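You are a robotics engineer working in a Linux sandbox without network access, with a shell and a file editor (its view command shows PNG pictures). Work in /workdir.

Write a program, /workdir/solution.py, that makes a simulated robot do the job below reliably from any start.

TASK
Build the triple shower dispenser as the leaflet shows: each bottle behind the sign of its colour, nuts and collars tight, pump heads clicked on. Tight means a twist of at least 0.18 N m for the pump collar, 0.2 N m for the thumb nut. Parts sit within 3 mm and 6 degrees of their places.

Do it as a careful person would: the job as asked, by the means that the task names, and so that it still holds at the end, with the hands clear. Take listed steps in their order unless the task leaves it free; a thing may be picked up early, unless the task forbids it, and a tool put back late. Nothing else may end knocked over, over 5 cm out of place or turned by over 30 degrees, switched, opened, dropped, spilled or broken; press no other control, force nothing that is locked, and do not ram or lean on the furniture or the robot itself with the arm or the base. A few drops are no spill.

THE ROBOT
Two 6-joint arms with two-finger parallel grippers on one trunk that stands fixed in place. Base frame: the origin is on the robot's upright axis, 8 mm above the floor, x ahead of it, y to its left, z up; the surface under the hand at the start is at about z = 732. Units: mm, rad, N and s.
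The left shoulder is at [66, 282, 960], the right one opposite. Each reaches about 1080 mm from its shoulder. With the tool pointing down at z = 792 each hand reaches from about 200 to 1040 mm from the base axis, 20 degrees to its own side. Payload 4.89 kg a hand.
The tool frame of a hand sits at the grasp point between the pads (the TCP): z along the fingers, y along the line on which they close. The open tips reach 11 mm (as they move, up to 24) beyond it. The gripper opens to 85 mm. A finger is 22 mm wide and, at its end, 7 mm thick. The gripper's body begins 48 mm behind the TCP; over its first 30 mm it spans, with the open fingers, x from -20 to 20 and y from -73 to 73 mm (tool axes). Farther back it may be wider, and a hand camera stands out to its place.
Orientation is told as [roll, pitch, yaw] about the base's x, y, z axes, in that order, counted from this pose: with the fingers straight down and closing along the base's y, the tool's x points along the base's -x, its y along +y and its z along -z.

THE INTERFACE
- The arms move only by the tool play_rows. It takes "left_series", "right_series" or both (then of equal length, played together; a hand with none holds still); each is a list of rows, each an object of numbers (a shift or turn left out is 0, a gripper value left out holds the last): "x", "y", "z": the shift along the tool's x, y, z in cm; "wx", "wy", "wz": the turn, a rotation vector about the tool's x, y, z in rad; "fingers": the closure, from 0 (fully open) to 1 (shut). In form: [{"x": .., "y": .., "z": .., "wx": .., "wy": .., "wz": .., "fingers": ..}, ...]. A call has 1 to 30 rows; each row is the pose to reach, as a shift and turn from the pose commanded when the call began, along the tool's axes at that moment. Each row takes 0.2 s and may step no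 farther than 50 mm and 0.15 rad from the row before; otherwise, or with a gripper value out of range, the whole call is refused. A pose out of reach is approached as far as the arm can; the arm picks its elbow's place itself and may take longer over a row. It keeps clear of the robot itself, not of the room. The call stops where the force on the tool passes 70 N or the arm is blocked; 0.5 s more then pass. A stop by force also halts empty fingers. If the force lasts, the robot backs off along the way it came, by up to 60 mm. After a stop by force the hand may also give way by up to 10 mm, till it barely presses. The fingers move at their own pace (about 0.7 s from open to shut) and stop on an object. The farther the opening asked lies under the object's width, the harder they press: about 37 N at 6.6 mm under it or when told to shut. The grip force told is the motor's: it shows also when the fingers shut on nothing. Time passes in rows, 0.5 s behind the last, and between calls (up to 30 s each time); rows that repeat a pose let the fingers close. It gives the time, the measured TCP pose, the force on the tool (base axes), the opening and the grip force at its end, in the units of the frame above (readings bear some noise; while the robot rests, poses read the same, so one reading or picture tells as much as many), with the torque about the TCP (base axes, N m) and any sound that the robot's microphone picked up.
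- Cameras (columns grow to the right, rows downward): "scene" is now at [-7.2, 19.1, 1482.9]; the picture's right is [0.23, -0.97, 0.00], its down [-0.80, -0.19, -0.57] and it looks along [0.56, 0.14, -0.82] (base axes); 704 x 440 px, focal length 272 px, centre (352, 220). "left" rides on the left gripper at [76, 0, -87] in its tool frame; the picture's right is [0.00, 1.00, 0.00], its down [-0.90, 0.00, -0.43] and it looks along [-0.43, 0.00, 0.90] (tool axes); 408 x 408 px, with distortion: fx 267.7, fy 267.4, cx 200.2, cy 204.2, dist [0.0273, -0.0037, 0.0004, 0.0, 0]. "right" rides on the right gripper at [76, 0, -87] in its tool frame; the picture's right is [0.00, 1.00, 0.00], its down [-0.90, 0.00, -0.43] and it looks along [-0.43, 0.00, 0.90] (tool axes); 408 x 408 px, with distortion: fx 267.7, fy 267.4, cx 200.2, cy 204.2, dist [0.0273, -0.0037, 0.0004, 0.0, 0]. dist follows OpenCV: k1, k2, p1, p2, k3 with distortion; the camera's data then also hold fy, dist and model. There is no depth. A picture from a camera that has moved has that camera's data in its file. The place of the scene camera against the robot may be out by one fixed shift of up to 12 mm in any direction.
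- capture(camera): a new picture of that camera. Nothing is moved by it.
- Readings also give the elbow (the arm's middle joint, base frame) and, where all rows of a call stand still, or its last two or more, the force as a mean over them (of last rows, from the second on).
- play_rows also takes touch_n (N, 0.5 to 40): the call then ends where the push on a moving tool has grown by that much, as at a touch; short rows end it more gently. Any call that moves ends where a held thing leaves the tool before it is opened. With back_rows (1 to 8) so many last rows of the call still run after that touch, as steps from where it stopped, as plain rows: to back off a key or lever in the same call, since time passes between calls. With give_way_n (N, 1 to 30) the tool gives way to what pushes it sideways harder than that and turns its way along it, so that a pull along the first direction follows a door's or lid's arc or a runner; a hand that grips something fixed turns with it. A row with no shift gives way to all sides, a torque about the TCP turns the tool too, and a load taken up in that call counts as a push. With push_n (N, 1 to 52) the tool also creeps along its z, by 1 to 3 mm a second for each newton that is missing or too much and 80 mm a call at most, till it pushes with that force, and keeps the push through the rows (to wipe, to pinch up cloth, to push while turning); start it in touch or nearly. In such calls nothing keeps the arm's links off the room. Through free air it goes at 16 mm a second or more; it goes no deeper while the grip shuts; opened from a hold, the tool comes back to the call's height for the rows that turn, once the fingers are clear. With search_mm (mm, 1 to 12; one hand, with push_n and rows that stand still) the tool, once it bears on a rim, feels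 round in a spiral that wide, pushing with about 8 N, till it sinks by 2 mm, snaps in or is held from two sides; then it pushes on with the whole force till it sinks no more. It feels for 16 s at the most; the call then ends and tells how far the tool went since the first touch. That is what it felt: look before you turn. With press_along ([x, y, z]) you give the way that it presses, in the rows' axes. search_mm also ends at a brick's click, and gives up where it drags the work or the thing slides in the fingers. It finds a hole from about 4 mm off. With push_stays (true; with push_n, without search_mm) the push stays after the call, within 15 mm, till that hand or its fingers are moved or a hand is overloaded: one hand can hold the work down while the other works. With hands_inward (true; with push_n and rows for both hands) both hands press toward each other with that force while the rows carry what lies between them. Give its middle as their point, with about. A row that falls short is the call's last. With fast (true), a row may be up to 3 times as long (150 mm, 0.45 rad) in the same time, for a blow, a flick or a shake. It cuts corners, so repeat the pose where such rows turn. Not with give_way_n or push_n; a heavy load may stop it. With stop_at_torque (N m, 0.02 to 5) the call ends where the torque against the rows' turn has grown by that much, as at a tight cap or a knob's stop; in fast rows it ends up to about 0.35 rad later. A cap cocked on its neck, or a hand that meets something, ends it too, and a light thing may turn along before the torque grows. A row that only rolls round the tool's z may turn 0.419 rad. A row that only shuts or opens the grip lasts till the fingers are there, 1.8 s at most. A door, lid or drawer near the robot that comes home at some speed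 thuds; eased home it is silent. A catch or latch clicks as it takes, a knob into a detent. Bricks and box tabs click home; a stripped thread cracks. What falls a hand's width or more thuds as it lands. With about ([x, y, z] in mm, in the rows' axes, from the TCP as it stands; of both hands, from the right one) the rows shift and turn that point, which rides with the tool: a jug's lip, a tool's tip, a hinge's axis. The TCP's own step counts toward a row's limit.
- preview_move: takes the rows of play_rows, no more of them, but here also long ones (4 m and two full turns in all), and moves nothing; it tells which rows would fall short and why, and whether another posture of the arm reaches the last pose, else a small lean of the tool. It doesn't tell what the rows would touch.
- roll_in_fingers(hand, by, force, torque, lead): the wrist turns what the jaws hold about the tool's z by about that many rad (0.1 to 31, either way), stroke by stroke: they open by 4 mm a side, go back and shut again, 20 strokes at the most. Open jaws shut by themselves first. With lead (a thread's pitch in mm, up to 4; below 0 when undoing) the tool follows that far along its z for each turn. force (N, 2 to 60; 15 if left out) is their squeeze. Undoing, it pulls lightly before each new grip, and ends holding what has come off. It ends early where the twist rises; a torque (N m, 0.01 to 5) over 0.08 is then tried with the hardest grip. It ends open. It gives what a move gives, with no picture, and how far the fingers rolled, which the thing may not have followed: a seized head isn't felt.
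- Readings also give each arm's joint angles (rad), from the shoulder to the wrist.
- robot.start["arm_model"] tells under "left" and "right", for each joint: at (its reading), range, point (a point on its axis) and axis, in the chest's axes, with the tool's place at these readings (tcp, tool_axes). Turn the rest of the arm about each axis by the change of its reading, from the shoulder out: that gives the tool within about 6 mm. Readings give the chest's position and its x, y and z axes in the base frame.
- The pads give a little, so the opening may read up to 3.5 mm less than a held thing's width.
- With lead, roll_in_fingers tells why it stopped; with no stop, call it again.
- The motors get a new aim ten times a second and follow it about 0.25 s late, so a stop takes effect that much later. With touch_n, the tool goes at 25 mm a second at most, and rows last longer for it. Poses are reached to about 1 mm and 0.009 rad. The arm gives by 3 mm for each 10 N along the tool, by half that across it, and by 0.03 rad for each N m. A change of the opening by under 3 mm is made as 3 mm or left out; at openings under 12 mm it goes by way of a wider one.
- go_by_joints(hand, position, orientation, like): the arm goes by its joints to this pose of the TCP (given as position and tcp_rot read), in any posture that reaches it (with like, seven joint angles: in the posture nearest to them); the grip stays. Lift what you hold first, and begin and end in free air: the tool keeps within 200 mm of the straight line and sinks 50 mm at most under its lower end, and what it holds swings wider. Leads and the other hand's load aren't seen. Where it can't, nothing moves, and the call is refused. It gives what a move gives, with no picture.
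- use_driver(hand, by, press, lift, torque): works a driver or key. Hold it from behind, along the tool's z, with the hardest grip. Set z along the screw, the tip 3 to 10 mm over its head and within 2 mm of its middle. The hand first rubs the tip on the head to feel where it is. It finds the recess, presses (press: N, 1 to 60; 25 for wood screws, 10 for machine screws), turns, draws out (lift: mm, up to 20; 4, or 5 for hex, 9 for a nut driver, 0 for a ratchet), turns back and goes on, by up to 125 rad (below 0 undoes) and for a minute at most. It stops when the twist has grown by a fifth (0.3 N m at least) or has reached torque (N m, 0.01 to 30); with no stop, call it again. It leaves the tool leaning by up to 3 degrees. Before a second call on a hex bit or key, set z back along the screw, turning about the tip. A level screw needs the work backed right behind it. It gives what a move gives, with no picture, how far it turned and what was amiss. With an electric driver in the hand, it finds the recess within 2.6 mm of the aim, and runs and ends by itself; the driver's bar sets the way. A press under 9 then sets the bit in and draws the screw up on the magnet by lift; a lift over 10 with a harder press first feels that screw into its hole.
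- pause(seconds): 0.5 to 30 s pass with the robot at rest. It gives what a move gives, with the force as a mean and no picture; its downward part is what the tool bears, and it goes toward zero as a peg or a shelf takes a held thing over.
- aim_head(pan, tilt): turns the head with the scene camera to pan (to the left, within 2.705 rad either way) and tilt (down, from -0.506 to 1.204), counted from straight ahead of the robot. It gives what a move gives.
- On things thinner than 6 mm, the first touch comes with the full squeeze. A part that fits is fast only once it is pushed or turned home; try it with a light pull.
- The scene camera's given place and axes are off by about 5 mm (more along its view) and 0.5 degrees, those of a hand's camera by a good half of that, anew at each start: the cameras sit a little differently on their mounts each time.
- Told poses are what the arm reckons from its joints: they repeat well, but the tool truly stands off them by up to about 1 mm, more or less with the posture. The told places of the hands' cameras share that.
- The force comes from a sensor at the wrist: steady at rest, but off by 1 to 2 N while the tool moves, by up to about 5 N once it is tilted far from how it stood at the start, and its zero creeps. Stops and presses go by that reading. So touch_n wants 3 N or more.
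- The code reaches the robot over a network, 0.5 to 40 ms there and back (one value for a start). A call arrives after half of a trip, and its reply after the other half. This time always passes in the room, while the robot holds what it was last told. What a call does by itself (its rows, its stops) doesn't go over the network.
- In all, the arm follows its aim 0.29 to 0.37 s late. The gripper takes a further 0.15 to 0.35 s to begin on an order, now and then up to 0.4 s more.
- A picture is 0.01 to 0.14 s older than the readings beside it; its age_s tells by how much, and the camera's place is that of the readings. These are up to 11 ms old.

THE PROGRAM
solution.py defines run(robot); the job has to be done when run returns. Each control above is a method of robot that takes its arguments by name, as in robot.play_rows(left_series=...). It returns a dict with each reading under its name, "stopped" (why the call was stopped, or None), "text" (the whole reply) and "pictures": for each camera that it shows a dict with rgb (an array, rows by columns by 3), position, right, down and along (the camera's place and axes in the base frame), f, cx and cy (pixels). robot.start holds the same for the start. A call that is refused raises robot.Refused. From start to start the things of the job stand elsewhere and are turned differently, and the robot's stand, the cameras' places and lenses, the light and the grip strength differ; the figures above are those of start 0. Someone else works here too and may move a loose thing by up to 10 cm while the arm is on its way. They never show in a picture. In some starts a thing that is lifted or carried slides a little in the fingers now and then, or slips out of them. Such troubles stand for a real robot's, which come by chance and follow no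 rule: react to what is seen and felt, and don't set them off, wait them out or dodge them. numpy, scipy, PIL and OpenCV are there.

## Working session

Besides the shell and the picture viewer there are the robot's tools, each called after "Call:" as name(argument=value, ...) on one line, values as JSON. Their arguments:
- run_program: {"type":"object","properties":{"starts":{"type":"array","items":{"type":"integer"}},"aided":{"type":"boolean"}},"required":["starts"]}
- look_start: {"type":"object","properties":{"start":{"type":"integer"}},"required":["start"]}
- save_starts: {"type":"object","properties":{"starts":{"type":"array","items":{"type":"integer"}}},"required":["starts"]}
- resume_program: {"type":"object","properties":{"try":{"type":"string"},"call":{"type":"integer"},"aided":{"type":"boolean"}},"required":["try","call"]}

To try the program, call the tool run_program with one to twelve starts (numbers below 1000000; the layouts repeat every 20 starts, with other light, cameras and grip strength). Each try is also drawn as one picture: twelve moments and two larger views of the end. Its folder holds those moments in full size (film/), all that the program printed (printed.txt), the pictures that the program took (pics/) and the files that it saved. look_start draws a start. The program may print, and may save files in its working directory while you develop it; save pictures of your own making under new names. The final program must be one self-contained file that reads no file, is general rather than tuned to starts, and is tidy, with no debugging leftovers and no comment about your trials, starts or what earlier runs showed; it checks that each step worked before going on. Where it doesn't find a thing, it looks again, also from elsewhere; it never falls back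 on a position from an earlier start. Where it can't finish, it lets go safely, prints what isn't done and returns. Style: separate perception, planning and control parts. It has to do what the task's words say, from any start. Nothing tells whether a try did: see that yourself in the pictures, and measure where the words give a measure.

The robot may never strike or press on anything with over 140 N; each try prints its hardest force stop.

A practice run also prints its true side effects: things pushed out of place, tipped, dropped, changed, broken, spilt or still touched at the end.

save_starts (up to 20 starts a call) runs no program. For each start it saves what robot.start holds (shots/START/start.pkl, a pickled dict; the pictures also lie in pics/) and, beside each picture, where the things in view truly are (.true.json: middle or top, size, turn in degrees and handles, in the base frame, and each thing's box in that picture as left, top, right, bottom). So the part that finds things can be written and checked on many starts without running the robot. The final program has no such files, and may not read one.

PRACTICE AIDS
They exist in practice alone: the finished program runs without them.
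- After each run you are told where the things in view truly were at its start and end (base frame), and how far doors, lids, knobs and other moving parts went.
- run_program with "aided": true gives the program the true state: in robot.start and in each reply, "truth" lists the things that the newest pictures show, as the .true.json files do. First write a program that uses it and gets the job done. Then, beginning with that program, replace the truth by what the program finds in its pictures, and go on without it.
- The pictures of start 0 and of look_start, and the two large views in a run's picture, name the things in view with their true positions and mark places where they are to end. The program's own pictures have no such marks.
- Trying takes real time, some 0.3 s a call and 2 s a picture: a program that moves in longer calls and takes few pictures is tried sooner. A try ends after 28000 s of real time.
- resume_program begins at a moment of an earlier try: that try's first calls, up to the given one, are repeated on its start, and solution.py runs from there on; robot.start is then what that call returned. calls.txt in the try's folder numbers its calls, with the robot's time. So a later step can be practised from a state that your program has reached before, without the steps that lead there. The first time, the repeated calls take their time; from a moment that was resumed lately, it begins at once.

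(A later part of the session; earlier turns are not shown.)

Call:
run_program(starts=[2,8,9,10,13,14,15,16], aided=true)

```text
start 2: the program crashed; ended at 146 s after 74 calls; force stops 0; side effects: disp rack is still touched; picture: runs/020_start2/film.png
truly, at the start (base frame, mm): dispenser stand middle [806.0, 96.0, 795.0], turned 179.0 degrees; drip tray middle [936.0, 341.0, 745.0], turned -84.0 degrees; square bottle middle [805.0, 389.0, 792.0], turned -96.0 degrees; shampoo sign middle [708.0, 259.0, 754.0], turned -102.0 degrees; pump insert middle [928.0, -119.0, 808.0], turned -85.0 degrees; square bottle middle [758.0, 521.0, 792.0], turned -111.0 degrees; conditioner sign middle [735.0, 386.0, 754.0], turned -102.0 degrees; pump insert middle [932.0, -171.0, 808.0], turned -85.0 degrees; square bottle middle [822.0, 271.0, 792.0], turned -93.0 degrees; body wash sign middle [722.0, 322.0, 754.0], turned -102.0 degrees; pump insert middle [936.0, -224.0, 808.0], turned -85.0 degrees; locking bar middle [604.0, 105.0, 752.0], turned -84.0 degrees; pump collar middle [818.0, -28.0, 743.0], turned 92.0 degrees; pump head middle [694.0, -97.0, 756.0], turned -101.0 degrees; pump collar middle [863.0, -185.0, 743.0], turned 81.0 degrees; pump head middle [684.0, -153.0, 756.0], turned -101.0 degrees
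truly, at the end (base frame, mm): dispenser stand middle [806.0, 96.0, 795.0], turned 179.0 degrees; drip tray middle [936.0, 341.0, 745.0], turned -84.0 degrees; shampoo sign middle [708.0, 259.0, 754.0], turned -102.0 degrees; pump insert middle [928.0, -119.0, 808.0], turned -85.0 degrees; square bottle middle [758.0, 521.0, 792.0], turned -111.0 degrees; conditioner sign middle [735.0, 386.0, 754.0], turned -102.0 degrees; pump insert middle [932.0, -171.0, 808.0], turned -85.0 degrees; square bottle middle [822.0, 271.0, 792.0], turned -93.0 degrees; body wash sign middle [722.0, 322.0, 754.0], turned -102.0 degrees; pump insert middle [936.0, -224.0, 808.0], turned -85.0 degrees; locking bar middle [604.0, 105.0, 752.0], turned -84.0 degrees; pump collar middle [818.0, -28.0, 743.0], turned 92.0 degrees; pump head middle [694.0, -97.0, 756.0], turned -101.0 degrees; pump collar middle [863.0, -185.0, 743.0], turned 81.0 degrees; pump head middle [684.0, -153.0, 756.0], turned -101.0 degrees; pump collar middle [757.0, -290.0, 743.0], turned 128.0 degrees
Traceback (most recent call last):
  File "solution.py", line 1808, in g
    try: r=f(*a,**k)
           ~^^^^^^^^
  File "solution.py", line 1728, in pull_stand
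    self.grip(arm, stand, move.grasp)
    ~~~~~~~~~^^^^^^^^^^^^^^^^^^^^^^^^
  File "solution.py", line 1611, in grip
    arm.load, arm.width, self.source = part, arm.opening, (part.frame, move.lift)
                                                                       ^^^^
NameError: name 'move' is not defined. Did you mean: 'Move'?

During handling of the above exception, another exception occurred:

Traceback (most recent call last):
  File "solution.py", line 1873, in run
    _run(R())
    ~~~~^^^^^
  File "solution.py", line 1777, in run
    builder.pull_stand()
    ~~~~~~~~~~~~~~~~~~^^
  File "solution.py", line 1810, in g
    if not getattr(e,'told',0): e.told=1; T('  !! %s in %s [view %d call %d]'%(str(e)[:200],name,len(D.log),D.calls))
                                          ~^^^^^^^^^^^^^^^^^^^^^^^^^^^^^^^^^^^^^^^^^^^^^^^^^^^^^^^^^^^^^^^^^^^^^^^^^^
  File "solution.py", line 1796, in T
    def T(*a): print(*a,file=D.tr,flush=True)
               ~~~~~^^^^^^^^^^^^^^^^^^^^^^^^^
TypeError: print() got an unexpected keyword argument 'file'

During handling of the above exception, another exception occurred:

Traceback (most recent call last):
  File "solution.py", line 1875, in run
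    except Exception: T(traceback.format_exc()); _print(traceback.format_exc()[-600:])
                      ~^^^^^^^^^^^^^^^^^^^^^^^^
  File "solution.py", line 1796, in T
    def T(*a): print(*a,file=D.tr,flush=True)
               ~~~~~^^^^^^^^^^^^^^^^^^^^^^^^^
TypeError: print() got an unexpected keyword argument 'file'

start 8: the program crashed; ended at 96 s after 64 calls; force stops 0; side effects: none; picture: runs/020_start8/film.png
truly, at the start (base frame, mm): dispenser stand middle [785.0, 66.0, 795.0], turned 95.0 degrees; drip tray middle [736.0, 368.0, 746.0], turned -86.0 degrees; square bottle middle [931.0, 264.0, 792.0], turned -71.0 degrees; shampoo sign middle [601.0, 264.0, 755.0], turned -95.0 degrees; pump insert middle [811.0, -232.0, 808.0], turned -81.0 degrees; square bottle middle [890.0, 448.0, 792.0], turned -77.0 degrees; conditioner sign middle [613.0, 391.0, 755.0], turned -95.0 degrees; pump insert middle [818.0, -283.0, 808.0], turned -81.0 degrees; square bottle middle [798.0, 274.0, 792.0], turned -93.0 degrees; body wash sign middle [607.0, 327.0, 755.0], turned -95.0 degrees; pump insert middle [826.0, -334.0, 808.0], turned -81.0 degrees; locking bar middle [563.0, 71.0, 752.0], turned -94.0 degrees; pump collar middle [659.0, -116.0, 744.0], turned 146.0 degrees; pump head middle [652.0, -192.0, 757.0], turned -92.0 degrees; pump collar middle [768.0, -153.0, 744.0], turned 88.0 degrees; pump head middle [637.0, -242.0, 757.0], turned -124.0 degrees
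truly, at the end (base frame, mm): dispenser stand middle [785.0, 66.0, 795.0], turned 95.0 degrees; drip tray middle [736.0, 368.0, 746.0], turned -86.0 degrees; square bottle middle [931.0, 264.0, 792.0], turned -71.0 degrees; shampoo sign middle [601.0, 264.0, 755.0], turned -95.0 degrees; square bottle middle [890.0, 448.0, 792.0], turned -77.0 degrees; conditioner sign middle [613.0, 391.0, 755.0], turned -95.0 degrees; square bottle middle [798.0, 274.0, 792.0], turned -93.0 degrees; body wash sign middle [607.0, 327.0, 755.0], turned -95.0 degrees; locking bar middle [563.0, 71.0, 752.0], turned -94.0 degrees; pump collar middle [659.0, -116.0, 744.0], turned 146.0 degrees; pump head middle [652.0, -192.0, 757.0], turned -92.0 degrees; pump collar middle [768.0, -153.0, 744.0], turned 88.0 degrees; pump head middle [637.0, -242.0, 757.0], turned -124.0 degrees; pump collar middle [739.0, -261.0, 744.0], turned 83.0 degrees; thumb nut middle [581.0, -110.0, 744.0], turned -107.0 degrees; leaflet middle [1041.0, -16.0, 860.0], turned -101.0 degrees
Traceback (most recent call last):
  File "solution.py", line 1873, in run
    _run(R())
    ~~~~^^^^^
  File "solution.py", line 1779, in run
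    builder.do(steps[0])
    ~~~~~~~~~~^^^^^^^^^^
  File "solution.py", line 1892, in do
    try: _do2(s,step)
         ~~~~^^^^^^^^
  File "solution.py", line 1806, in g
    c=before(*a,**k) if before else None
      ~~~~~~^^^^^^^^
  File "solution.py", line 1827, in _do
    def _do(s,step): D.b=s; T('==',step,'view',len(D.log),'call',D.calls,'t %.0f real %.0f'%(D.t,time.time()-D.t0))
                            ~^^^^^^^^^^^^^^^^^^^^^^^^^^^^^^^^^^^^^^^^^^^^^^^^^^^^^^^^^^^^^^^^^^^^^^^^^^^^^^^^^^^^^^
  File "solution.py", line 1796, in T
    def T(*a): print(*a,file=D.tr,flush=True)
               ~~~~~^^^^^^^^^^^^^^^^^^^^^^^^^
TypeError: print() got an unexpected keyword argument 'file'

During handling of the above exception, another exception occurred:

Traceback (most recent call last):
  File "solution.py", line 1875, in run
    except Exception: T(traceback.format_exc()); _print(traceback.format_exc()[-600:])
                      ~^^^^^^^^^^^^^^^^^^^^^^^^
  File "solution.py", line 1796, in T
    def T(*a): print(*a,file=D.tr,flush=True)
               ~~~~~^^^^^^^^^^^^^^^^^^^^^^^^^
TypeError: print() got an unexpected keyword argument 'file'

start 9: the program crashed; ended at 96 s after 64 calls; force stops 0; side effects: none; picture: runs/020_start9/film.png
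truly, at the start (base frame, mm): dispenser stand middle [774.0, 84.0, 806.0], turned 94.0 degrees; drip tray middle [925.0, 161.0, 757.0], turned 91.0 degrees; square bottle middle [827.0, 416.0, 803.0], turned -108.0 degrees; shampoo sign middle [740.0, 379.0, 766.0], turned -98.0 degrees; pump insert middle [858.0, -128.0, 819.0], turned -77.0 degrees; square bottle middle [954.0, 398.0, 803.0], turned -94.0 degrees; conditioner sign middle [758.0, 506.0, 766.0], turned -98.0 degrees; pump insert middle [870.0, -178.0, 819.0], turned -77.0 degrees; square bottle middle [815.0, 299.0, 803.0], turned -110.0 degrees; body wash sign middle [749.0, 443.0, 766.0], turned -98.0 degrees; pump insert middle [882.0, -229.0, 819.0], turned -77.0 degrees; locking bar middle [605.0, 159.0, 765.0], turned -91.0 degrees; pump collar middle [783.0, -123.0, 756.0], turned 94.0 degrees; pump head middle [692.0, -160.0, 769.0], turned -97.0 degrees; pump collar middle [788.0, -188.0, 756.0], turned 85.0 degrees; pump head middle [674.0, -218.0, 769.0], turned -142.0 degrees
truly, at the end (base frame, mm): dispenser stand middle [774.0, 84.0, 806.0], turned 94.0 degrees; drip tray middle [925.0, 161.0, 757.0], turned 91.0 degrees; square bottle middle [827.0, 416.0, 803.0], turned -108.0 degrees; shampoo sign middle [740.0, 379.0, 766.0], turned -98.0 degrees; square bottle middle [954.0, 398.0, 803.0], turned -94.0 degrees; conditioner sign middle [758.0, 506.0, 766.0], turned -98.0 degrees; square bottle middle [815.0, 299.0, 803.0], turned -110.0 degrees; body wash sign middle [749.0, 443.0, 766.0], turned -98.0 degrees; locking bar middle [605.0, 159.0, 765.0], turned -91.0 degrees; pump head middle [692.0, -160.0, 769.0], turned -97.0 degrees; pump collar middle [788.0, -188.0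, 756.0], turned 85.0 degrees; pump head middle [674.0, -218.0, 769.0], turned -142.0 degrees; pump collar middle [761.0, -294.0, 756.0], turned 82.0 degrees; pump head middle [680.0, -266.0, 769.0], turned -97.0 degrees; thumb nut middle [626.0, -62.0, 755.0], turned 101.0 degrees; thumb nut middle [727.0, -91.0, 755.0], turned 110.0 degrees
Traceback (most recent call last):
  File "solution.py", line 1873, in run
    _run(R())
    ~~~~^^^^^
  File "solution.py", line 1779, in run
    builder.do(steps[0])
    ~~~~~~~~~~^^^^^^^^^^
  File "solution.py", line 1892, in do
    try: _do2(s,step)
         ~~~~^^^^^^^^
  File "solution.py", line 1806, in g
    c=before(*a,**k) if before else None
      ~~~~~~^^^^^^^^
  File "solution.py", line 1827, in _do
    def _do(s,step): D.b=s; T('==',step,'view',len(D.log),'call',D.calls,'t %.0f real %.0f'%(D.t,time.time()-D.t0))
                            ~^^^^^^^^^^^^^^^^^^^^^^^^^^^^^^^^^^^^^^^^^^^^^^^^^^^^^^^^^^^^^^^^^^^^^^^^^^^^^^^^^^^^^^
  File "solution.py", line 1796, in T
    def T(*a): print(*a,file=D.tr,flush=True)
               ~~~~~^^^^^^^^^^^^^^^^^^^^^^^^^
TypeError: print() got an unexpected keyword argument 'file'

During handling of the above exception, another exception occurred:

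Traceback (most recent call last):
  File "solution.py", line 1875, in run
    except Exception: T(traceback.format_exc()); _print(traceback.format_exc()[-600:])
                      ~^^^^^^^^^^^^^^^^^^^^^^^^
  File "solution.py", line 1796, in T
    def T(*a): print(*a,file=D.tr,flush=True)
               ~~~~~^^^^^^^^^^^^^^^^^^^^^^^^^
TypeError: print() got an unexpected keyword argument 'file'

start 10: the program crashed; ended at 96 s after 65 calls; force stops 0; side effects: none; picture: runs/020_start10/film.png
truly, at the start (base frame, mm): dispenser stand middle [538.0, 69.0, 794.0], turned 76.0 degrees; drip tray middle [471.0, 344.0, 743.0], turned -84.0 degrees; square bottle middle [663.0, 327.0, 791.0], turned -88.0 degrees; shampoo sign middle [323.0, 269.0, 753.0], turned -116.0 degrees; pump insert middle [644.0, -154.0, 808.0], turned -105.0 degrees; square bottle middle [602.0, 425.0, 791.0], turned -77.0 degrees; conditioner sign middle [382.0, 387.0, 753.0], turned -116.0 degrees; pump insert middle [631.0, -206.0, 808.0], turned -105.0 degrees; square bottle middle [572.0, 300.0, 791.0], turned -97.0 degrees; body wash sign middle [353.0, 328.0, 753.0], turned -116.0 degrees; pump insert middle [617.0, -257.0, 808.0], turned -105.0 degrees; locking bar middle [363.0, 49.0, 749.0], turned -75.0 degrees; pump collar middle [469.0, -128.0, 742.0], turned 96.0 degrees; pump head middle [446.0, -196.0, 756.0], turned 17.0 degrees; pump collar middle [535.0, -172.0, 742.0], turned 96.0 degrees; pump head middle [442.0, -257.0, 756.0], turned -73.0 degrees
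truly, at the end (base frame, mm): dispenser stand middle [538.0, 69.0, 794.0], turned 76.0 degrees; drip tray middle [471.0, 344.0, 743.0], turned -84.0 degrees; square bottle middle [663.0, 327.0, 791.0], turned -88.0 degrees; shampoo sign middle [323.0, 269.0, 753.0], turned -116.0 degrees; square bottle middle [602.0, 425.0, 791.0], turned -77.0 degrees; conditioner sign middle [382.0, 387.0, 753.0], turned -116.0 degrees; pump insert middle [631.0, -206.0, 808.0], turned -105.0 degrees; square bottle middle [572.0, 300.0, 791.0], turned -97.0 degrees; body wash sign middle [353.0, 328.0, 753.0], turned -116.0 degrees; pump insert middle [617.0, -257.0, 808.0], turned -105.0 degrees; locking bar middle [363.0, 49.0, 749.0], turned -75.0 degrees; pump collar middle [469.0, -128.0, 742.0], turned 96.0 degrees; pump head middle [446.0, -196.0, 756.0], turned 17.0 degrees; pump collar middle [535.0, -172.0, 742.0], turned 96.0 degrees; pump head middle [442.0, -257.0, 756.0], turned -73.0 degrees; pump collar middle [543.0, -297.0, 742.0], turned 113.0 degrees
Traceback (most recent call last):
  File "solution.py", line 1873, in run
    _run(R())
    ~~~~^^^^^
  File "solution.py", line 1779, in run
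    builder.do(steps[0])
    ~~~~~~~~~~^^^^^^^^^^
  File "solution.py", line 1892, in do
    try: _do2(s,step)
         ~~~~^^^^^^^^
  File "solution.py", line 1806, in g
    c=before(*a,**k) if before else None
      ~~~~~~^^^^^^^^
  File "solution.py", line 1827, in _do
    def _do(s,step): D.b=s; T('==',step,'view',len(D.log),'call',D.calls,'t %.0f real %.0f'%(D.t,time.time()-D.t0))
                            ~^^^^^^^^^^^^^^^^^^^^^^^^^^^^^^^^^^^^^^^^^^^^^^^^^^^^^^^^^^^^^^^^^^^^^^^^^^^^^^^^^^^^^^
  File "solution.py", line 1796, in T
    def T(*a): print(*a,file=D.tr,flush=True)
               ~~~~~^^^^^^^^^^^^^^^^^^^^^^^^^
TypeError: print() got an unexpected keyword argument 'file'

During handling of the above exception, another exception occurred:

Traceback (most recent call last):
  File "solution.py", line 1875, in run
    except Exception: T(traceback.format_exc()); _print(traceback.format_exc()[-600:])
                      ~^^^^^^^^^^^^^^^^^^^^^^^^
  File "solution.py", line 1796, in T
    def T(*a): print(*a,file=D.tr,flush=True)
               ~~~~~^^^^^^^^^^^^^^^^^^^^^^^^^
TypeError: print() got an unexpected keyword argument 'file'

start 13: the program crashed; ended at 101 s after 65 calls; force stops 0; side effects: none; picture: runs/020_start13/film.png
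truly, at the start (base frame, mm): dispenser stand middle [542.0, 67.0, 800.0], turned -82.0 degrees; drip tray middle [497.0, 349.0, 745.0], turned -89.0 degrees; square bottle middle [617.0, 368.0, 797.0], turned -61.0 degrees; shampoo sign middle [421.0, 288.0, 755.0], turned -78.0 degrees; pump insert middle [641.0, -165.0, 815.0], turned -86.0 degrees; square bottle middle [683.0, 492.0, 797.0], turned -110.0 degrees; conditioner sign middle [391.0, 430.0, 755.0], turned -78.0 degrees; pump insert middle [644.0, -223.0, 815.0], turned -86.0 degrees; square bottle middle [594.0, 273.0, 797.0], turned -97.0 degrees; body wash sign middle [406.0, 359.0, 755.0], turned -78.0 degrees; pump insert middle [648.0, -281.0, 815.0], turned -86.0 degrees; locking bar middle [386.0, 66.0, 750.0], turned -91.0 degrees; pump collar middle [544.0, -128.0, 743.0], turned 77.0 degrees; pump head middle [455.0, -155.0, 758.0], turned -88.0 degrees; pump collar middle [556.0, -200.0, 743.0], turned 94.0 degrees; pump head middle [457.0, -214.0, 758.0], turned -88.0 degrees
truly, at the end (base frame, mm): dispenser stand middle [542.0, 67.0, 800.0], turned -82.0 degrees; drip tray middle [497.0, 349.0, 745.0], turned -89.0 degrees; square bottle middle [617.0, 368.0, 797.0], turned -61.0 degrees; shampoo sign middle [421.0, 288.0, 755.0], turned -78.0 degrees; pump insert middle [641.0, -165.0, 815.0], turned -86.0 degrees; square bottle middle [683.0, 492.0, 797.0], turned -110.0 degrees; conditioner sign middle [391.0, 430.0, 755.0], turned -78.0 degrees; pump insert middle [644.0, -223.0, 815.0], turned -86.0 degrees; square bottle middle [594.0, 273.0, 797.0], turned -97.0 degrees; body wash sign middle [406.0, 359.0, 755.0], turned -78.0 degrees; pump insert middle [648.0, -281.0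, 815.0], turned -86.0 degrees; locking bar middle [386.0, 66.0, 750.0], turned -91.0 degrees; pump collar middle [544.0, -128.0, 743.0], turned 77.0 degrees; pump head middle [455.0, -155.0, 758.0], turned -88.0 degrees; pump collar middle [556.0, -200.0, 743.0], turned 94.0 degrees; pump head middle [457.0, -214.0, 758.0], turned -88.0 degrees
Traceback (most recent call last):
  File "solution.py", line 1873, in run
    _run(R())
    ~~~~^^^^^
  File "solution.py", line 1779, in run
    builder.do(steps[0])
    ~~~~~~~~~~^^^^^^^^^^
  File "solution.py", line 1892, in do
    try: _do2(s,step)
         ~~~~^^^^^^^^
  File "solution.py", line 1806, in g
    c=before(*a,**k) if before else None
      ~~~~~~^^^^^^^^
  File "solution.py", line 1827, in _do
    def _do(s,step): D.b=s; T('==',step,'view',len(D.log),'call',D.calls,'t %.0f real %.0f'%(D.t,time.time()-D.t0))
                            ~^^^^^^^^^^^^^^^^^^^^^^^^^^^^^^^^^^^^^^^^^^^^^^^^^^^^^^^^^^^^^^^^^^^^^^^^^^^^^^^^^^^^^^
  File "solution.py", line 1796, in T
    def T(*a): print(*a,file=D.tr,flush=True)
               ~~~~~^^^^^^^^^^^^^^^^^^^^^^^^^
TypeError: print() got an unexpected keyword argument 'file'

During handling of the above exception, another exception occurred:

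Traceback (most recent call last):
  File "solution.py", line 1875, in run
    except Exception: T(traceback.format_exc()); _print(traceback.format_exc()[-600:])
                      ~^^^^^^^^^^^^^^^^^^^^^^^^
  File "solution.py", line 1796, in T
    def T(*a): print(*a,file=D.tr,flush=True)
               ~~~~~^^^^^^^^^^^^^^^^^^^^^^^^^
TypeError: print() got an unexpected keyword argument 'file'

start 14: the program crashed; ended at 101 s after 65 calls; force stops 0; side effects: none; picture: runs/020_start14/film.png
truly, at the start (base frame, mm): dispenser stand middle [573.0, -68.0, 793.0], turned -98.0 degrees; drip tray middle [487.0, 374.0, 741.0], turned -20.0 degrees; square bottle middle [555.0, 221.0, 790.0], turned -126.0 degrees; shampoo sign middle [456.0, 149.0, 751.0], turned -92.0 degrees; pump insert middle [560.0, -346.0, 807.0], turned -95.0 degrees; square bottle middle [647.0, 205.0, 790.0], turned -104.0 degrees; conditioner sign middle [461.0, 283.0, 751.0], turned -92.0 degrees; pump insert middle [555.0, -401.0, 807.0], turned -95.0 degrees; square bottle middle [706.0, 107.0, 790.0], turned -108.0 degrees; body wash sign middle [459.0, 216.0, 751.0], turned -92.0 degrees; pump insert middle [550.0, -455.0, 807.0], turned -95.0 degrees; locking bar middle [378.0, -31.0, 748.0], turned -80.0 degrees; pump collar middle [604.0, -279.0, 740.0], turned -35.0 degrees; pump head middle [394.0, -245.0, 753.0], turned 141.0 degrees; pump collar middle [505.0, -269.0, 740.0], turned 60.0 degrees; pump head middle [389.0, -325.0, 753.0], turned -89.0 degrees
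truly, at the end (base frame, mm): dispenser stand middle [573.0, -68.0, 793.0], turned -98.0 degrees; drip tray middle [487.0, 374.0, 741.0], turned -20.0 degrees; square bottle middle [555.0, 221.0, 790.0], turned -126.0 degrees; shampoo sign middle [456.0, 149.0, 751.0], turned -92.0 degrees; pump insert middle [560.0, -346.0, 807.0], turned -95.0 degrees; square bottle middle [647.0, 205.0, 790.0], turned -104.0 degrees; conditioner sign middle [461.0, 283.0, 751.0], turned -92.0 degrees; pump insert middle [555.0, -401.0, 807.0], turned -95.0 degrees; square bottle middle [706.0, 107.0, 790.0], turned -108.0 degrees; body wash sign middle [459.0, 216.0, 751.0], turned -92.0 degrees; pump insert middle [550.0, -455.0, 807.0], turned -95.0 degrees; locking bar middle [378.0, -31.0, 748.0], turned -80.0 degrees; pump collar middle [604.0, -279.0, 740.0], turned -35.0 degrees; pump head middle [394.0, -245.0, 753.0], turned 141.0 degrees; pump collar middle [505.0, -269.0, 740.0], turned 60.0 degrees; pump head middle [389.0, -325.0, 753.0], turned -89.0 degrees
Traceback (most recent call last):
  File "solution.py", line 1873, in run
    _run(R())
    ~~~~^^^^^
  File "solution.py", line 1779, in run
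    builder.do(steps[0])
    ~~~~~~~~~~^^^^^^^^^^
  File "solution.py", line 1892, in do
    try: _do2(s,step)
         ~~~~^^^^^^^^
  File "solution.py", line 1806, in g
    c=before(*a,**k) if before else None
      ~~~~~~^^^^^^^^
  File "solution.py", line 1827, in _do
    def _do(s,step): D.b=s; T('==',step,'view',len(D.log),'call',D.calls,'t %.0f real %.0f'%(D.t,time.time()-D.t0))
                            ~^^^^^^^^^^^^^^^^^^^^^^^^^^^^^^^^^^^^^^^^^^^^^^^^^^^^^^^^^^^^^^^^^^^^^^^^^^^^^^^^^^^^^^
  File "solution.py", line 1796, in T
    def T(*a): print(*a,file=D.tr,flush=True)
               ~~~~~^^^^^^^^^^^^^^^^^^^^^^^^^
TypeError: print() got an unexpected keyword argument 'file'

During handling of the above exception, another exception occurred:

Traceback (most recent call last):
  File "solution.py", line 1875, in run
    except Exception: T(traceback.format_exc()); _print(traceback.format_exc()[-600:])
                      ~^^^^^^^^^^^^^^^^^^^^^^^^
  File "solution.py", line 1796, in T
    def T(*a): print(*a,file=D.tr,flush=True)
               ~~~~~^^^^^^^^^^^^^^^^^^^^^^^^^
TypeError: print() got an unexpected keyword argument 'file'

start 15: the program crashed; ended at 99 s after 65 calls; force stops 0; side effects: none; picture: runs/020_start15/film.png
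truly, at the start (base frame, mm): dispenser stand middle [502.0, 57.0, 790.0], turned -74.0 degrees; drip tray middle [725.0, 335.0, 742.0], turned -107.0 degrees; square bottle middle [553.0, 390.0, 787.0], turned -90.0 degrees; pump insert middle [562.0, -203.0, 803.0], turned -62.0 degrees; square bottle middle [474.0, 391.0, 787.0], turned -105.0 degrees; conditioner sign middle [370.0, 440.0, 751.0], turned -74.0 degrees; pump insert middle [587.0, -248.0, 803.0], turned -62.0 degrees; square bottle middle [534.0, 324.0, 787.0], turned -92.0 degrees; body wash sign middle [388.0, 379.0, 751.0], turned -74.0 degrees; pump insert middle [611.0, -293.0, 803.0], turned -62.0 degrees; locking bar middle [319.0, 79.0, 750.0], turned -86.0 degrees; pump collar middle [478.0, -129.0, 741.0], turned 108.0 degrees; pump head middle [406.0, -204.0, 753.0], turned 151.0 degrees; pump collar middle [472.0, -233.0, 741.0], turned -169.0 degrees; pump head middle [390.0, -280.0, 754.0], turned -93.0 degrees; pump collar middle [486.0, -287.0, 741.0], turned 94.0 degrees
truly, at the end (base frame, mm): dispenser stand middle [502.0, 57.0, 790.0], turned -74.0 degrees; drip tray middle [725.0, 335.0, 742.0], turned -107.0 degrees; square bottle middle [553.0, 390.0, 787.0], turned -90.0 degrees; shampoo sign middle [405.0, 319.0, 751.0], turned -74.0 degrees; square bottle middle [474.0, 391.0, 787.0], turned -105.0 degrees; conditioner sign middle [370.0, 440.0, 751.0], turned -74.0 degrees; square bottle middle [534.0, 324.0, 787.0], turned -92.0 degrees; body wash sign middle [388.0, 379.0, 751.0], turned -74.0 degrees; locking bar middle [319.0, 79.0, 750.0], turned -86.0 degrees; pump collar middle [478.0, -129.0, 741.0], turned 108.0 degrees; pump head middle [406.0, -204.0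, 753.0], turned 151.0 degrees; pump collar middle [472.0, -233.0, 741.0], turned -169.0 degrees; pump head middle [390.0, -280.0, 754.0], turned -93.0 degrees; pump collar middle [486.0, -287.0, 741.0], turned 94.0 degrees; pump head middle [387.0, -339.0, 754.0], turned -94.0 degrees; thumb nut middle [342.0, -135.0, 740.0], turned -11.0 degrees
Traceback (most recent call last):
  File "solution.py", line 1873, in run
    _run(R())
    ~~~~^^^^^
  File "solution.py", line 1779, in run
    builder.do(steps[0])
    ~~~~~~~~~~^^^^^^^^^^
  File "solution.py", line 1892, in do
    try: _do2(s,step)
         ~~~~^^^^^^^^
  File "solution.py", line 1806, in g
    c=before(*a,**k) if before else None
      ~~~~~~^^^^^^^^
  File "solution.py", line 1827, in _do
    def _do(s,step): D.b=s; T('==',step,'view',len(D.log),'call',D.calls,'t %.0f real %.0f'%(D.t,time.time()-D.t0))
                            ~^^^^^^^^^^^^^^^^^^^^^^^^^^^^^^^^^^^^^^^^^^^^^^^^^^^^^^^^^^^^^^^^^^^^^^^^^^^^^^^^^^^^^^
  File "solution.py", line 1796, in T
    def T(*a): print(*a,file=D.tr,flush=True)
               ~~~~~^^^^^^^^^^^^^^^^^^^^^^^^^
TypeError: print() got an unexpected keyword argument 'file'

During handling of the above exception, another exception occurred:

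Traceback (most recent call last):
  File "solution.py", line 1875, in run
    except Exception: T(traceback.format_exc()); _print(traceback.format_exc()[-600:])
                      ~^^^^^^^^^^^^^^^^^^^^^^^^
  File "solution.py", line 1796, in T
    def T(*a): print(*a,file=D.tr,flush=True)
               ~~~~~^^^^^^^^^^^^^^^^^^^^^^^^^
TypeError: print() got an unexpected keyword argument 'file'

start 16: the program crashed; ended at 99 s after 65 calls; force stops 0; side effects: none; picture: runs/020_start16/film.png
truly, at the start (base frame, mm): dispenser stand middle [646.0, 71.0, 805.0], turned 59.0 degrees; drip tray middle [559.0, 356.0, 751.0], turned -88.0 degrees; square bottle middle [741.0, 390.0, 802.0], turned -62.0 degrees; shampoo sign middle [403.0, 263.0, 761.0], turned -119.0 degrees; pump insert middle [767.0, -144.0, 819.0], turned -96.0 degrees; square bottle middle [637.0, 364.0, 802.0], turned -109.0 degrees; conditioner sign middle [472.0, 387.0, 761.0], turned -119.0 degrees; pump insert middle [761.0, -201.0, 819.0], turned -96.0 degrees; square bottle middle [665.0, 287.0, 802.0], turned -82.0 degrees; body wash sign middle [438.0, 325.0, 761.0], turned -119.0 degrees; pump insert middle [755.0, -258.0, 819.0], turned -96.0 degrees; locking bar middle [446.0, 52.0, 756.0], turned -79.0 degrees; pump collar middle [641.0, -146.0, 749.0], turned -119.0 degrees; pump head middle [554.0, -210.0, 763.0], turned -90.0 degrees; pump collar middle [642.0, -216.0, 749.0], turned 80.0 degrees; pump head middle [554.0, -266.0, 763.0], turned -90.0 degrees
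truly, at the end (base frame, mm): dispenser stand middle [646.0, 71.0, 805.0], turned 59.0 degrees; drip tray middle [559.0, 356.0, 751.0], turned -88.0 degrees; square bottle middle [741.0, 390.0, 802.0], turned -62.0 degrees; shampoo sign middle [403.0, 263.0, 761.0], turned -119.0 degrees; pump insert middle [767.0, -144.0, 819.0], turned -96.0 degrees; square bottle middle [637.0, 364.0, 802.0], turned -109.0 degrees; conditioner sign middle [472.0, 387.0, 761.0], turned -119.0 degrees; pump insert middle [761.0, -201.0, 819.0], turned -96.0 degrees; square bottle middle [665.0, 287.0, 802.0], turned -82.0 degrees; body wash sign middle [438.0, 325.0, 761.0], turned -119.0 degrees; pump insert middle [755.0, -258.0, 819.0], turned -96.0 degrees; locking bar middle [446.0, 52.0, 756.0], turned -79.0 degrees; pump collar middle [641.0, -146.0, 749.0], turned -119.0 degrees; pump head middle [554.0, -210.0, 763.0], turned -90.0 degrees; pump collar middle [642.0, -216.0, 749.0], turned 80.0 degrees; pump head middle [554.0, -266.0, 763.0], turned -90.0 degrees
Traceback (most recent call last):
  File "solution.py", line 1873, in run
    _run(R())
    ~~~~^^^^^
  File "solution.py", line 1779, in run
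    builder.do(steps[0])
    ~~~~~~~~~~^^^^^^^^^^
  File "solution.py", line 1892, in do
    try: _do2(s,step)
         ~~~~^^^^^^^^
  File "solution.py", line 1806, in g
    c=before(*a,**k) if before else None
      ~~~~~~^^^^^^^^
  File "solution.py", line 1827, in _do
    def _do(s,step): D.b=s; T('==',step,'view',len(D.log),'call',D.calls,'t %.0f real %.0f'%(D.t,time.time()-D.t0))
                            ~^^^^^^^^^^^^^^^^^^^^^^^^^^^^^^^^^^^^^^^^^^^^^^^^^^^^^^^^^^^^^^^^^^^^^^^^^^^^^^^^^^^^^^
  File "solution.py", line 1796, in T
    def T(*a): print(*a,file=D.tr,flush=True)
               ~~~~~^^^^^^^^^^^^^^^^^^^^^^^^^
TypeError: print() got an unexpected keyword argument 'file'

During handling of the above exception, another exception occurred:

Traceback (most recent call last):
  File "solution.py", line 1875, in run
    except Exception: T(traceback.format_exc()); _print(traceback.format_exc()[-600:])
                      ~^^^^^^^^^^^^^^^^^^^^^^^^
  File "solution.py", line 1796, in T
    def T(*a): print(*a,file=D.tr,flush=True)
               ~~~~~^^^^^^^^^^^^^^^^^^^^^^^^^
TypeError: print() got an unexpected keyword argument 'file'
```

```bash
cd /workdir && cat dev/build.sh dev/hook.py dev/drops.py dev/ed.py && wc -l src/*.py
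```

```text
#!/bin/bash
# usage: dev/build.sh [extra dev files]  -> solution.py
cd /workdir; cat src/*.py "$@" > solution.py; python3 -m pyflakes solution.py 2>/dev/null || python3 -m py_compile solution.py; rm -rf __pycache__


# ---------------- dev hooks
import pickle,time,traceback,sys
np.set_printoptions(suppress=True,precision=1,linewidth=200)
class D: log=[]; tr=open('trace.txt','w'); b=None; calls=0; t0=time.time(); truth={}; stack=[]; t=0; focus=None
def T(*a): print(*a,file=D.tr,flush=True)
_print=print
def print(x): T('  >',x); x.startswith(('The','Stop')) and _print(x[:70])
def dd(a,b):
    m,s=difference(a,b); return '%s %s'%(m,np.degrees(s))
def snap(): return [(t.kind,t.frame.copy(),t.scale,t.colour) for t in ([D.focus] if D.focus else [])+[t for t in (D.b.scene.things if D.b and D.b.scene else []) if t is not D.focus]]
def wrap_(cls,name,before=None,after=None):
    if not hasattr(cls,name): return
    f=getattr(cls,name)
    def g(*a,**k):
        c=before(*a,**k) if before else None
        if cls is Builder: D.stack.append(name)
        try: r=f(*a,**k)
        except Exception as e:
            if not getattr(e,'told',0): e.told=1; T('  !! %s in %s [view %d call %d]'%(str(e)[:200],name,len(D.log),D.calls))
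            raise
        finally:
            if cls is Builder: D.stack.pop()
        if after: after(c,r,*a,**k)
        return r
    setattr(cls,name,g)
def _read(c,r,s,reply):
    D.calls+=1; D.t=reply['t']; s.reply=reply
    if s.heard or (s.stopped and "row's line" not in s.stopped): T('    ~ t%.1f'%D.t,s.stopped[:120],'| heard',s.heard,'open',s.opening,s.told[:3,3],s.force)
wrap_(Arm,'read',after=_read)
def _look(c,v,s):
    D.calls+=1; d=dict(v.__dict__); d['rgb']=cv2.imencode('.jpg',v.rgb.astype(np.uint8),[1,96,cv2.IMWRITE_JPEG_SAMPLING_FACTOR,0x111111])[1]; d['clear']=d['picture']=None
    d['calibration']=s.side; d['tag']=([x for x in D.stack if x not in('travel',)] or ['?'])[-1]; d['truth']=D.truth; d['call']=D.calls; D.log.append((d,snap()))
wrap_(Arm,'look',after=_look)
wrap_(Arm,'roll',lambda s,*a,**k:s.tool,lambda c,r,s,*a,**k:T('    roll',a[0],s.reply.get('fingers rolled'),s.reply.get('strokes'),dd(c,s.tool)))
wrap_(Arm,'push_down',lambda s,*a,**k:s.tool,lambda c,r,s,*a,**k:T('    push',a,k,dd(c,s.tool),s.force,s.reply['text'].split('head pan')[-1][22:200].replace('\n',' ')))
def _do(s,step): D.b=s; T('==',step,'view',len(D.log),'call',D.calls,'t %.0f real %.0f'%(D.t,time.time()-D.t0))
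wrap_(Builder,'do',_do)
for n in 'explore find sight insert screw press travel recover set_down withdraw pull_stand locate_stand'.split(): wrap_(Builder,n)
def _pick(s,part,m):
    D.focus=part; T('  pick',m.arm.side,'at',part.position-[0,0,s.scene.level],'up %.0f'%np.degrees(np.arccos(part.frame[2,2].clip(-1,1))),'cost',m.grasp.cost,'tilt %.0f'%np.degrees(np.arccos(-m.grasp.frame[2,2].clip(-1,1))),'lift',m.lift,'' if m.final else 'RELAY')
wrap_(Builder,'pick',_pick,lambda c,r,s,part,m:T('    held %.1f/%.1f t%.1f'%(m.arm.opening,m.grasp.width,D.t)))
def _sight(s,part,*a): return part.frame,len(D.log)
def _sighted(c,r,s,part,*a): T('    sight',dd(c[0],part.frame),'like',*['%.2f'%x for x in D.like[-2:]])
wrap_(Builder,'sight',_sight,_sighted)
_lk=likeness; D.like=[]
def likeness(*a): r=_lk(*a); D.like=D.like[-3:]+[r]; return r
_ft=fit
def fit(t,*a,**k): D.f0=t.frame; D.q=_ft(t,*a,**k); D.f1=t.frame; D.ft=t; return D.q
_se=search
def search(w,*a,**k):
    r=_se(w,*a,**k)
    if D.b and D.b.scene: T('    search',w,[('%.2f'%q,t.position-[0,0,D.b.scene.level],int(np.degrees(np.arccos(t.frame[2,2].clip(-1,1))))) for q,t in r])
    return r
def tru(t,R=np.eye(3)):
    c=[u for u in D.truth if t.kind in u['name']]
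    if not c: return ''
    u=min(c,key=lambda u:length(u['centre']-t.pivot)); return 'true %s'%(np.r_[(u['centre']-t.pivot)[:2],u['foot_top_z'][0]-t.heights[0]]@R)
def _hold(c,r,s,arm,*a):
    R=arm.tool[:3,:3]; m=inverse(arm.tool)@D.f1@inverse(c); T('    hold %.2f'%D.q,m[:3,3],np.degrees(difference(np.eye(4),m)[1]),'' if arm.hold is c else 'SLID',tru(arm.load.at(arm.tool@c),R))
wrap_(Builder,'check_hold',lambda s,arm,*a:arm.hold,_hold)
wrap_(Builder,'track_stand',lambda s,*a:s.scene.stand.frame,lambda c,r,s,*a:T('    stand %.2f'%D.q,dd(c,s.scene.stand.frame)))
wrap_(Builder,'lower',after=lambda c,r,s,arm,goal,*a:T('    lower',r,dd(goal,arm.load.frame),arm.force))
_ver=Builder.verify
def verify(s,arm,step,part):
    try: return _ver(s,arm,step,part)
    finally: T('    verify %.2f'%D.like[-1],dd(step.goal_near(s.scene,part.frame),part.frame))
Builder.verify=verify; wrap_(Builder,'verify')
def judge(robot):
    b=D.b; st=b.scene.stand; arm=min(b.arms,key=lambda a:length(a.reach.base-st.position)); TT=[]
    for yaw in (-0.9,0.6):
        b.go(arm,plan_view(b.scene,arm.reach,st.to_base([0,0,90]),330,yaw,0.6)); D.focus=None; arm.look()
        for t in robot.capture(camera=arm.side).get('truth',[]):
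            if not any(u['name']==t['name'] and length(np.subtract(u['centre'],t['centre']))<5 for u in TT): TT.append(t)
    b.park(arm); pickle.dump(TT,open('truth.pkl','wb'))
_run=run
def run(robot):
    cap=robot.capture
    class R:
        def __getattr__(s,n): return getattr(robot,n)
        def capture(s,**k): r=cap(**k); D.truth=r.get('truth',[]); return r
    try:
        _run(R())
        if 'truth' in robot.start: judge(robot)
    except Exception: T(traceback.format_exc()); _print(traceback.format_exc()[-600:])
    T('END t %.0f real %.0f calls %d'%(D.t,time.time()-D.t0,D.calls))
    pickle.dump((D.log,{a.side:vars(a.calibration) for a in D.b.arms} if D.b else None),open('log.pkl','wb'))

# ---- forced drops (dev)
KEYS=[661, 554, 546, 597, 550, 595, 525, 667, 538, 568, 537, 527, 585, 635, 558, 598, 530, 662, 593, 532]; FORCED=range(13,19)
_travel=Builder.travel; _do2=Builder.do; _init=Builder.__init__
def init(s,robot):
    _init(s,robot); k=robot.start['left_position'][0]; s.forced=any(abs(KEYS[n]-k)<.7 for n in FORCED) if FORCED else True; s.rng=np.random.default_rng(int(robot.start['pictures']['left']['rgb'].sum()))
def travel(s,arm,tool):
    if arm.load and s.drop:
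        s.drop=False; path=plan_path(s.scene,arm.reach,arm.aim,tool,arm.opening,arm.load); f=s.rng.uniform(.2,1.1); arm.play(path[:max(1,int(f*len(path)))]); T('    FORCED DROP %.2f'%f,arm.load.pivot-[0,0,s.scene.level],'stand',s.scene.stand.to_local(arm.load.pivot))
        arm.fingers(arm.opening+12); raise Trouble('forced drop')
    _travel(s,arm,tool)
def do(s,step):
    s.drop=s.forced and (step.place[0]==0 or s.rng.random()<.6)
    if step.host and step.host not in s.scene.fitted: return
    try: _do2(s,step)
    except Trouble:
        if not s.forced: raise
Builder.__init__,Builder.travel,Builder.do=init,travel,do
ATTEMPTS=7
import glob
def rep(a,b,n=1):
    hits=[(f,open(f).read()) for f in sorted(glob.glob('/workdir/src/*.py'))]; hits=[(f,s) for f,s in hits if a in s]
    c=sum(s.count(a) for f,s in hits)
    if c!=n: print('!! %d matches for: %s'%(c,a[:70])); return
    for f,s in hits: open(f,'w').write(s.replace(a,b))
def cut(a,z,b):
    "replace from a up to (not including) z; z=None: to the file's end"
    hits=[(f,open(f).read()) for f in sorted(glob.glob('/workdir/src/*.py'))]; hits=[(f,s) for f,s in hits if a in s]
    if sum(s.count(a) for f,s in hits)!=1: print('!! matches for:',a[:70]); return
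    f,s=hits[0]; i=s.index(a); j=len(s) if z is None else s.index(z,i+len(a)); open(f,'w').write(s[:i]+b+s[j:])
  182 src/10_geometry.py
  181 src/20_models.py
  217 src/30_vision.py
  162 src/40_search.py
  150 src/45_find.py
   99 src/50_reach.py
  319 src/60_plan.py
  120 src/70_arm.py
  359 src/80_job.py
 1789 total
```

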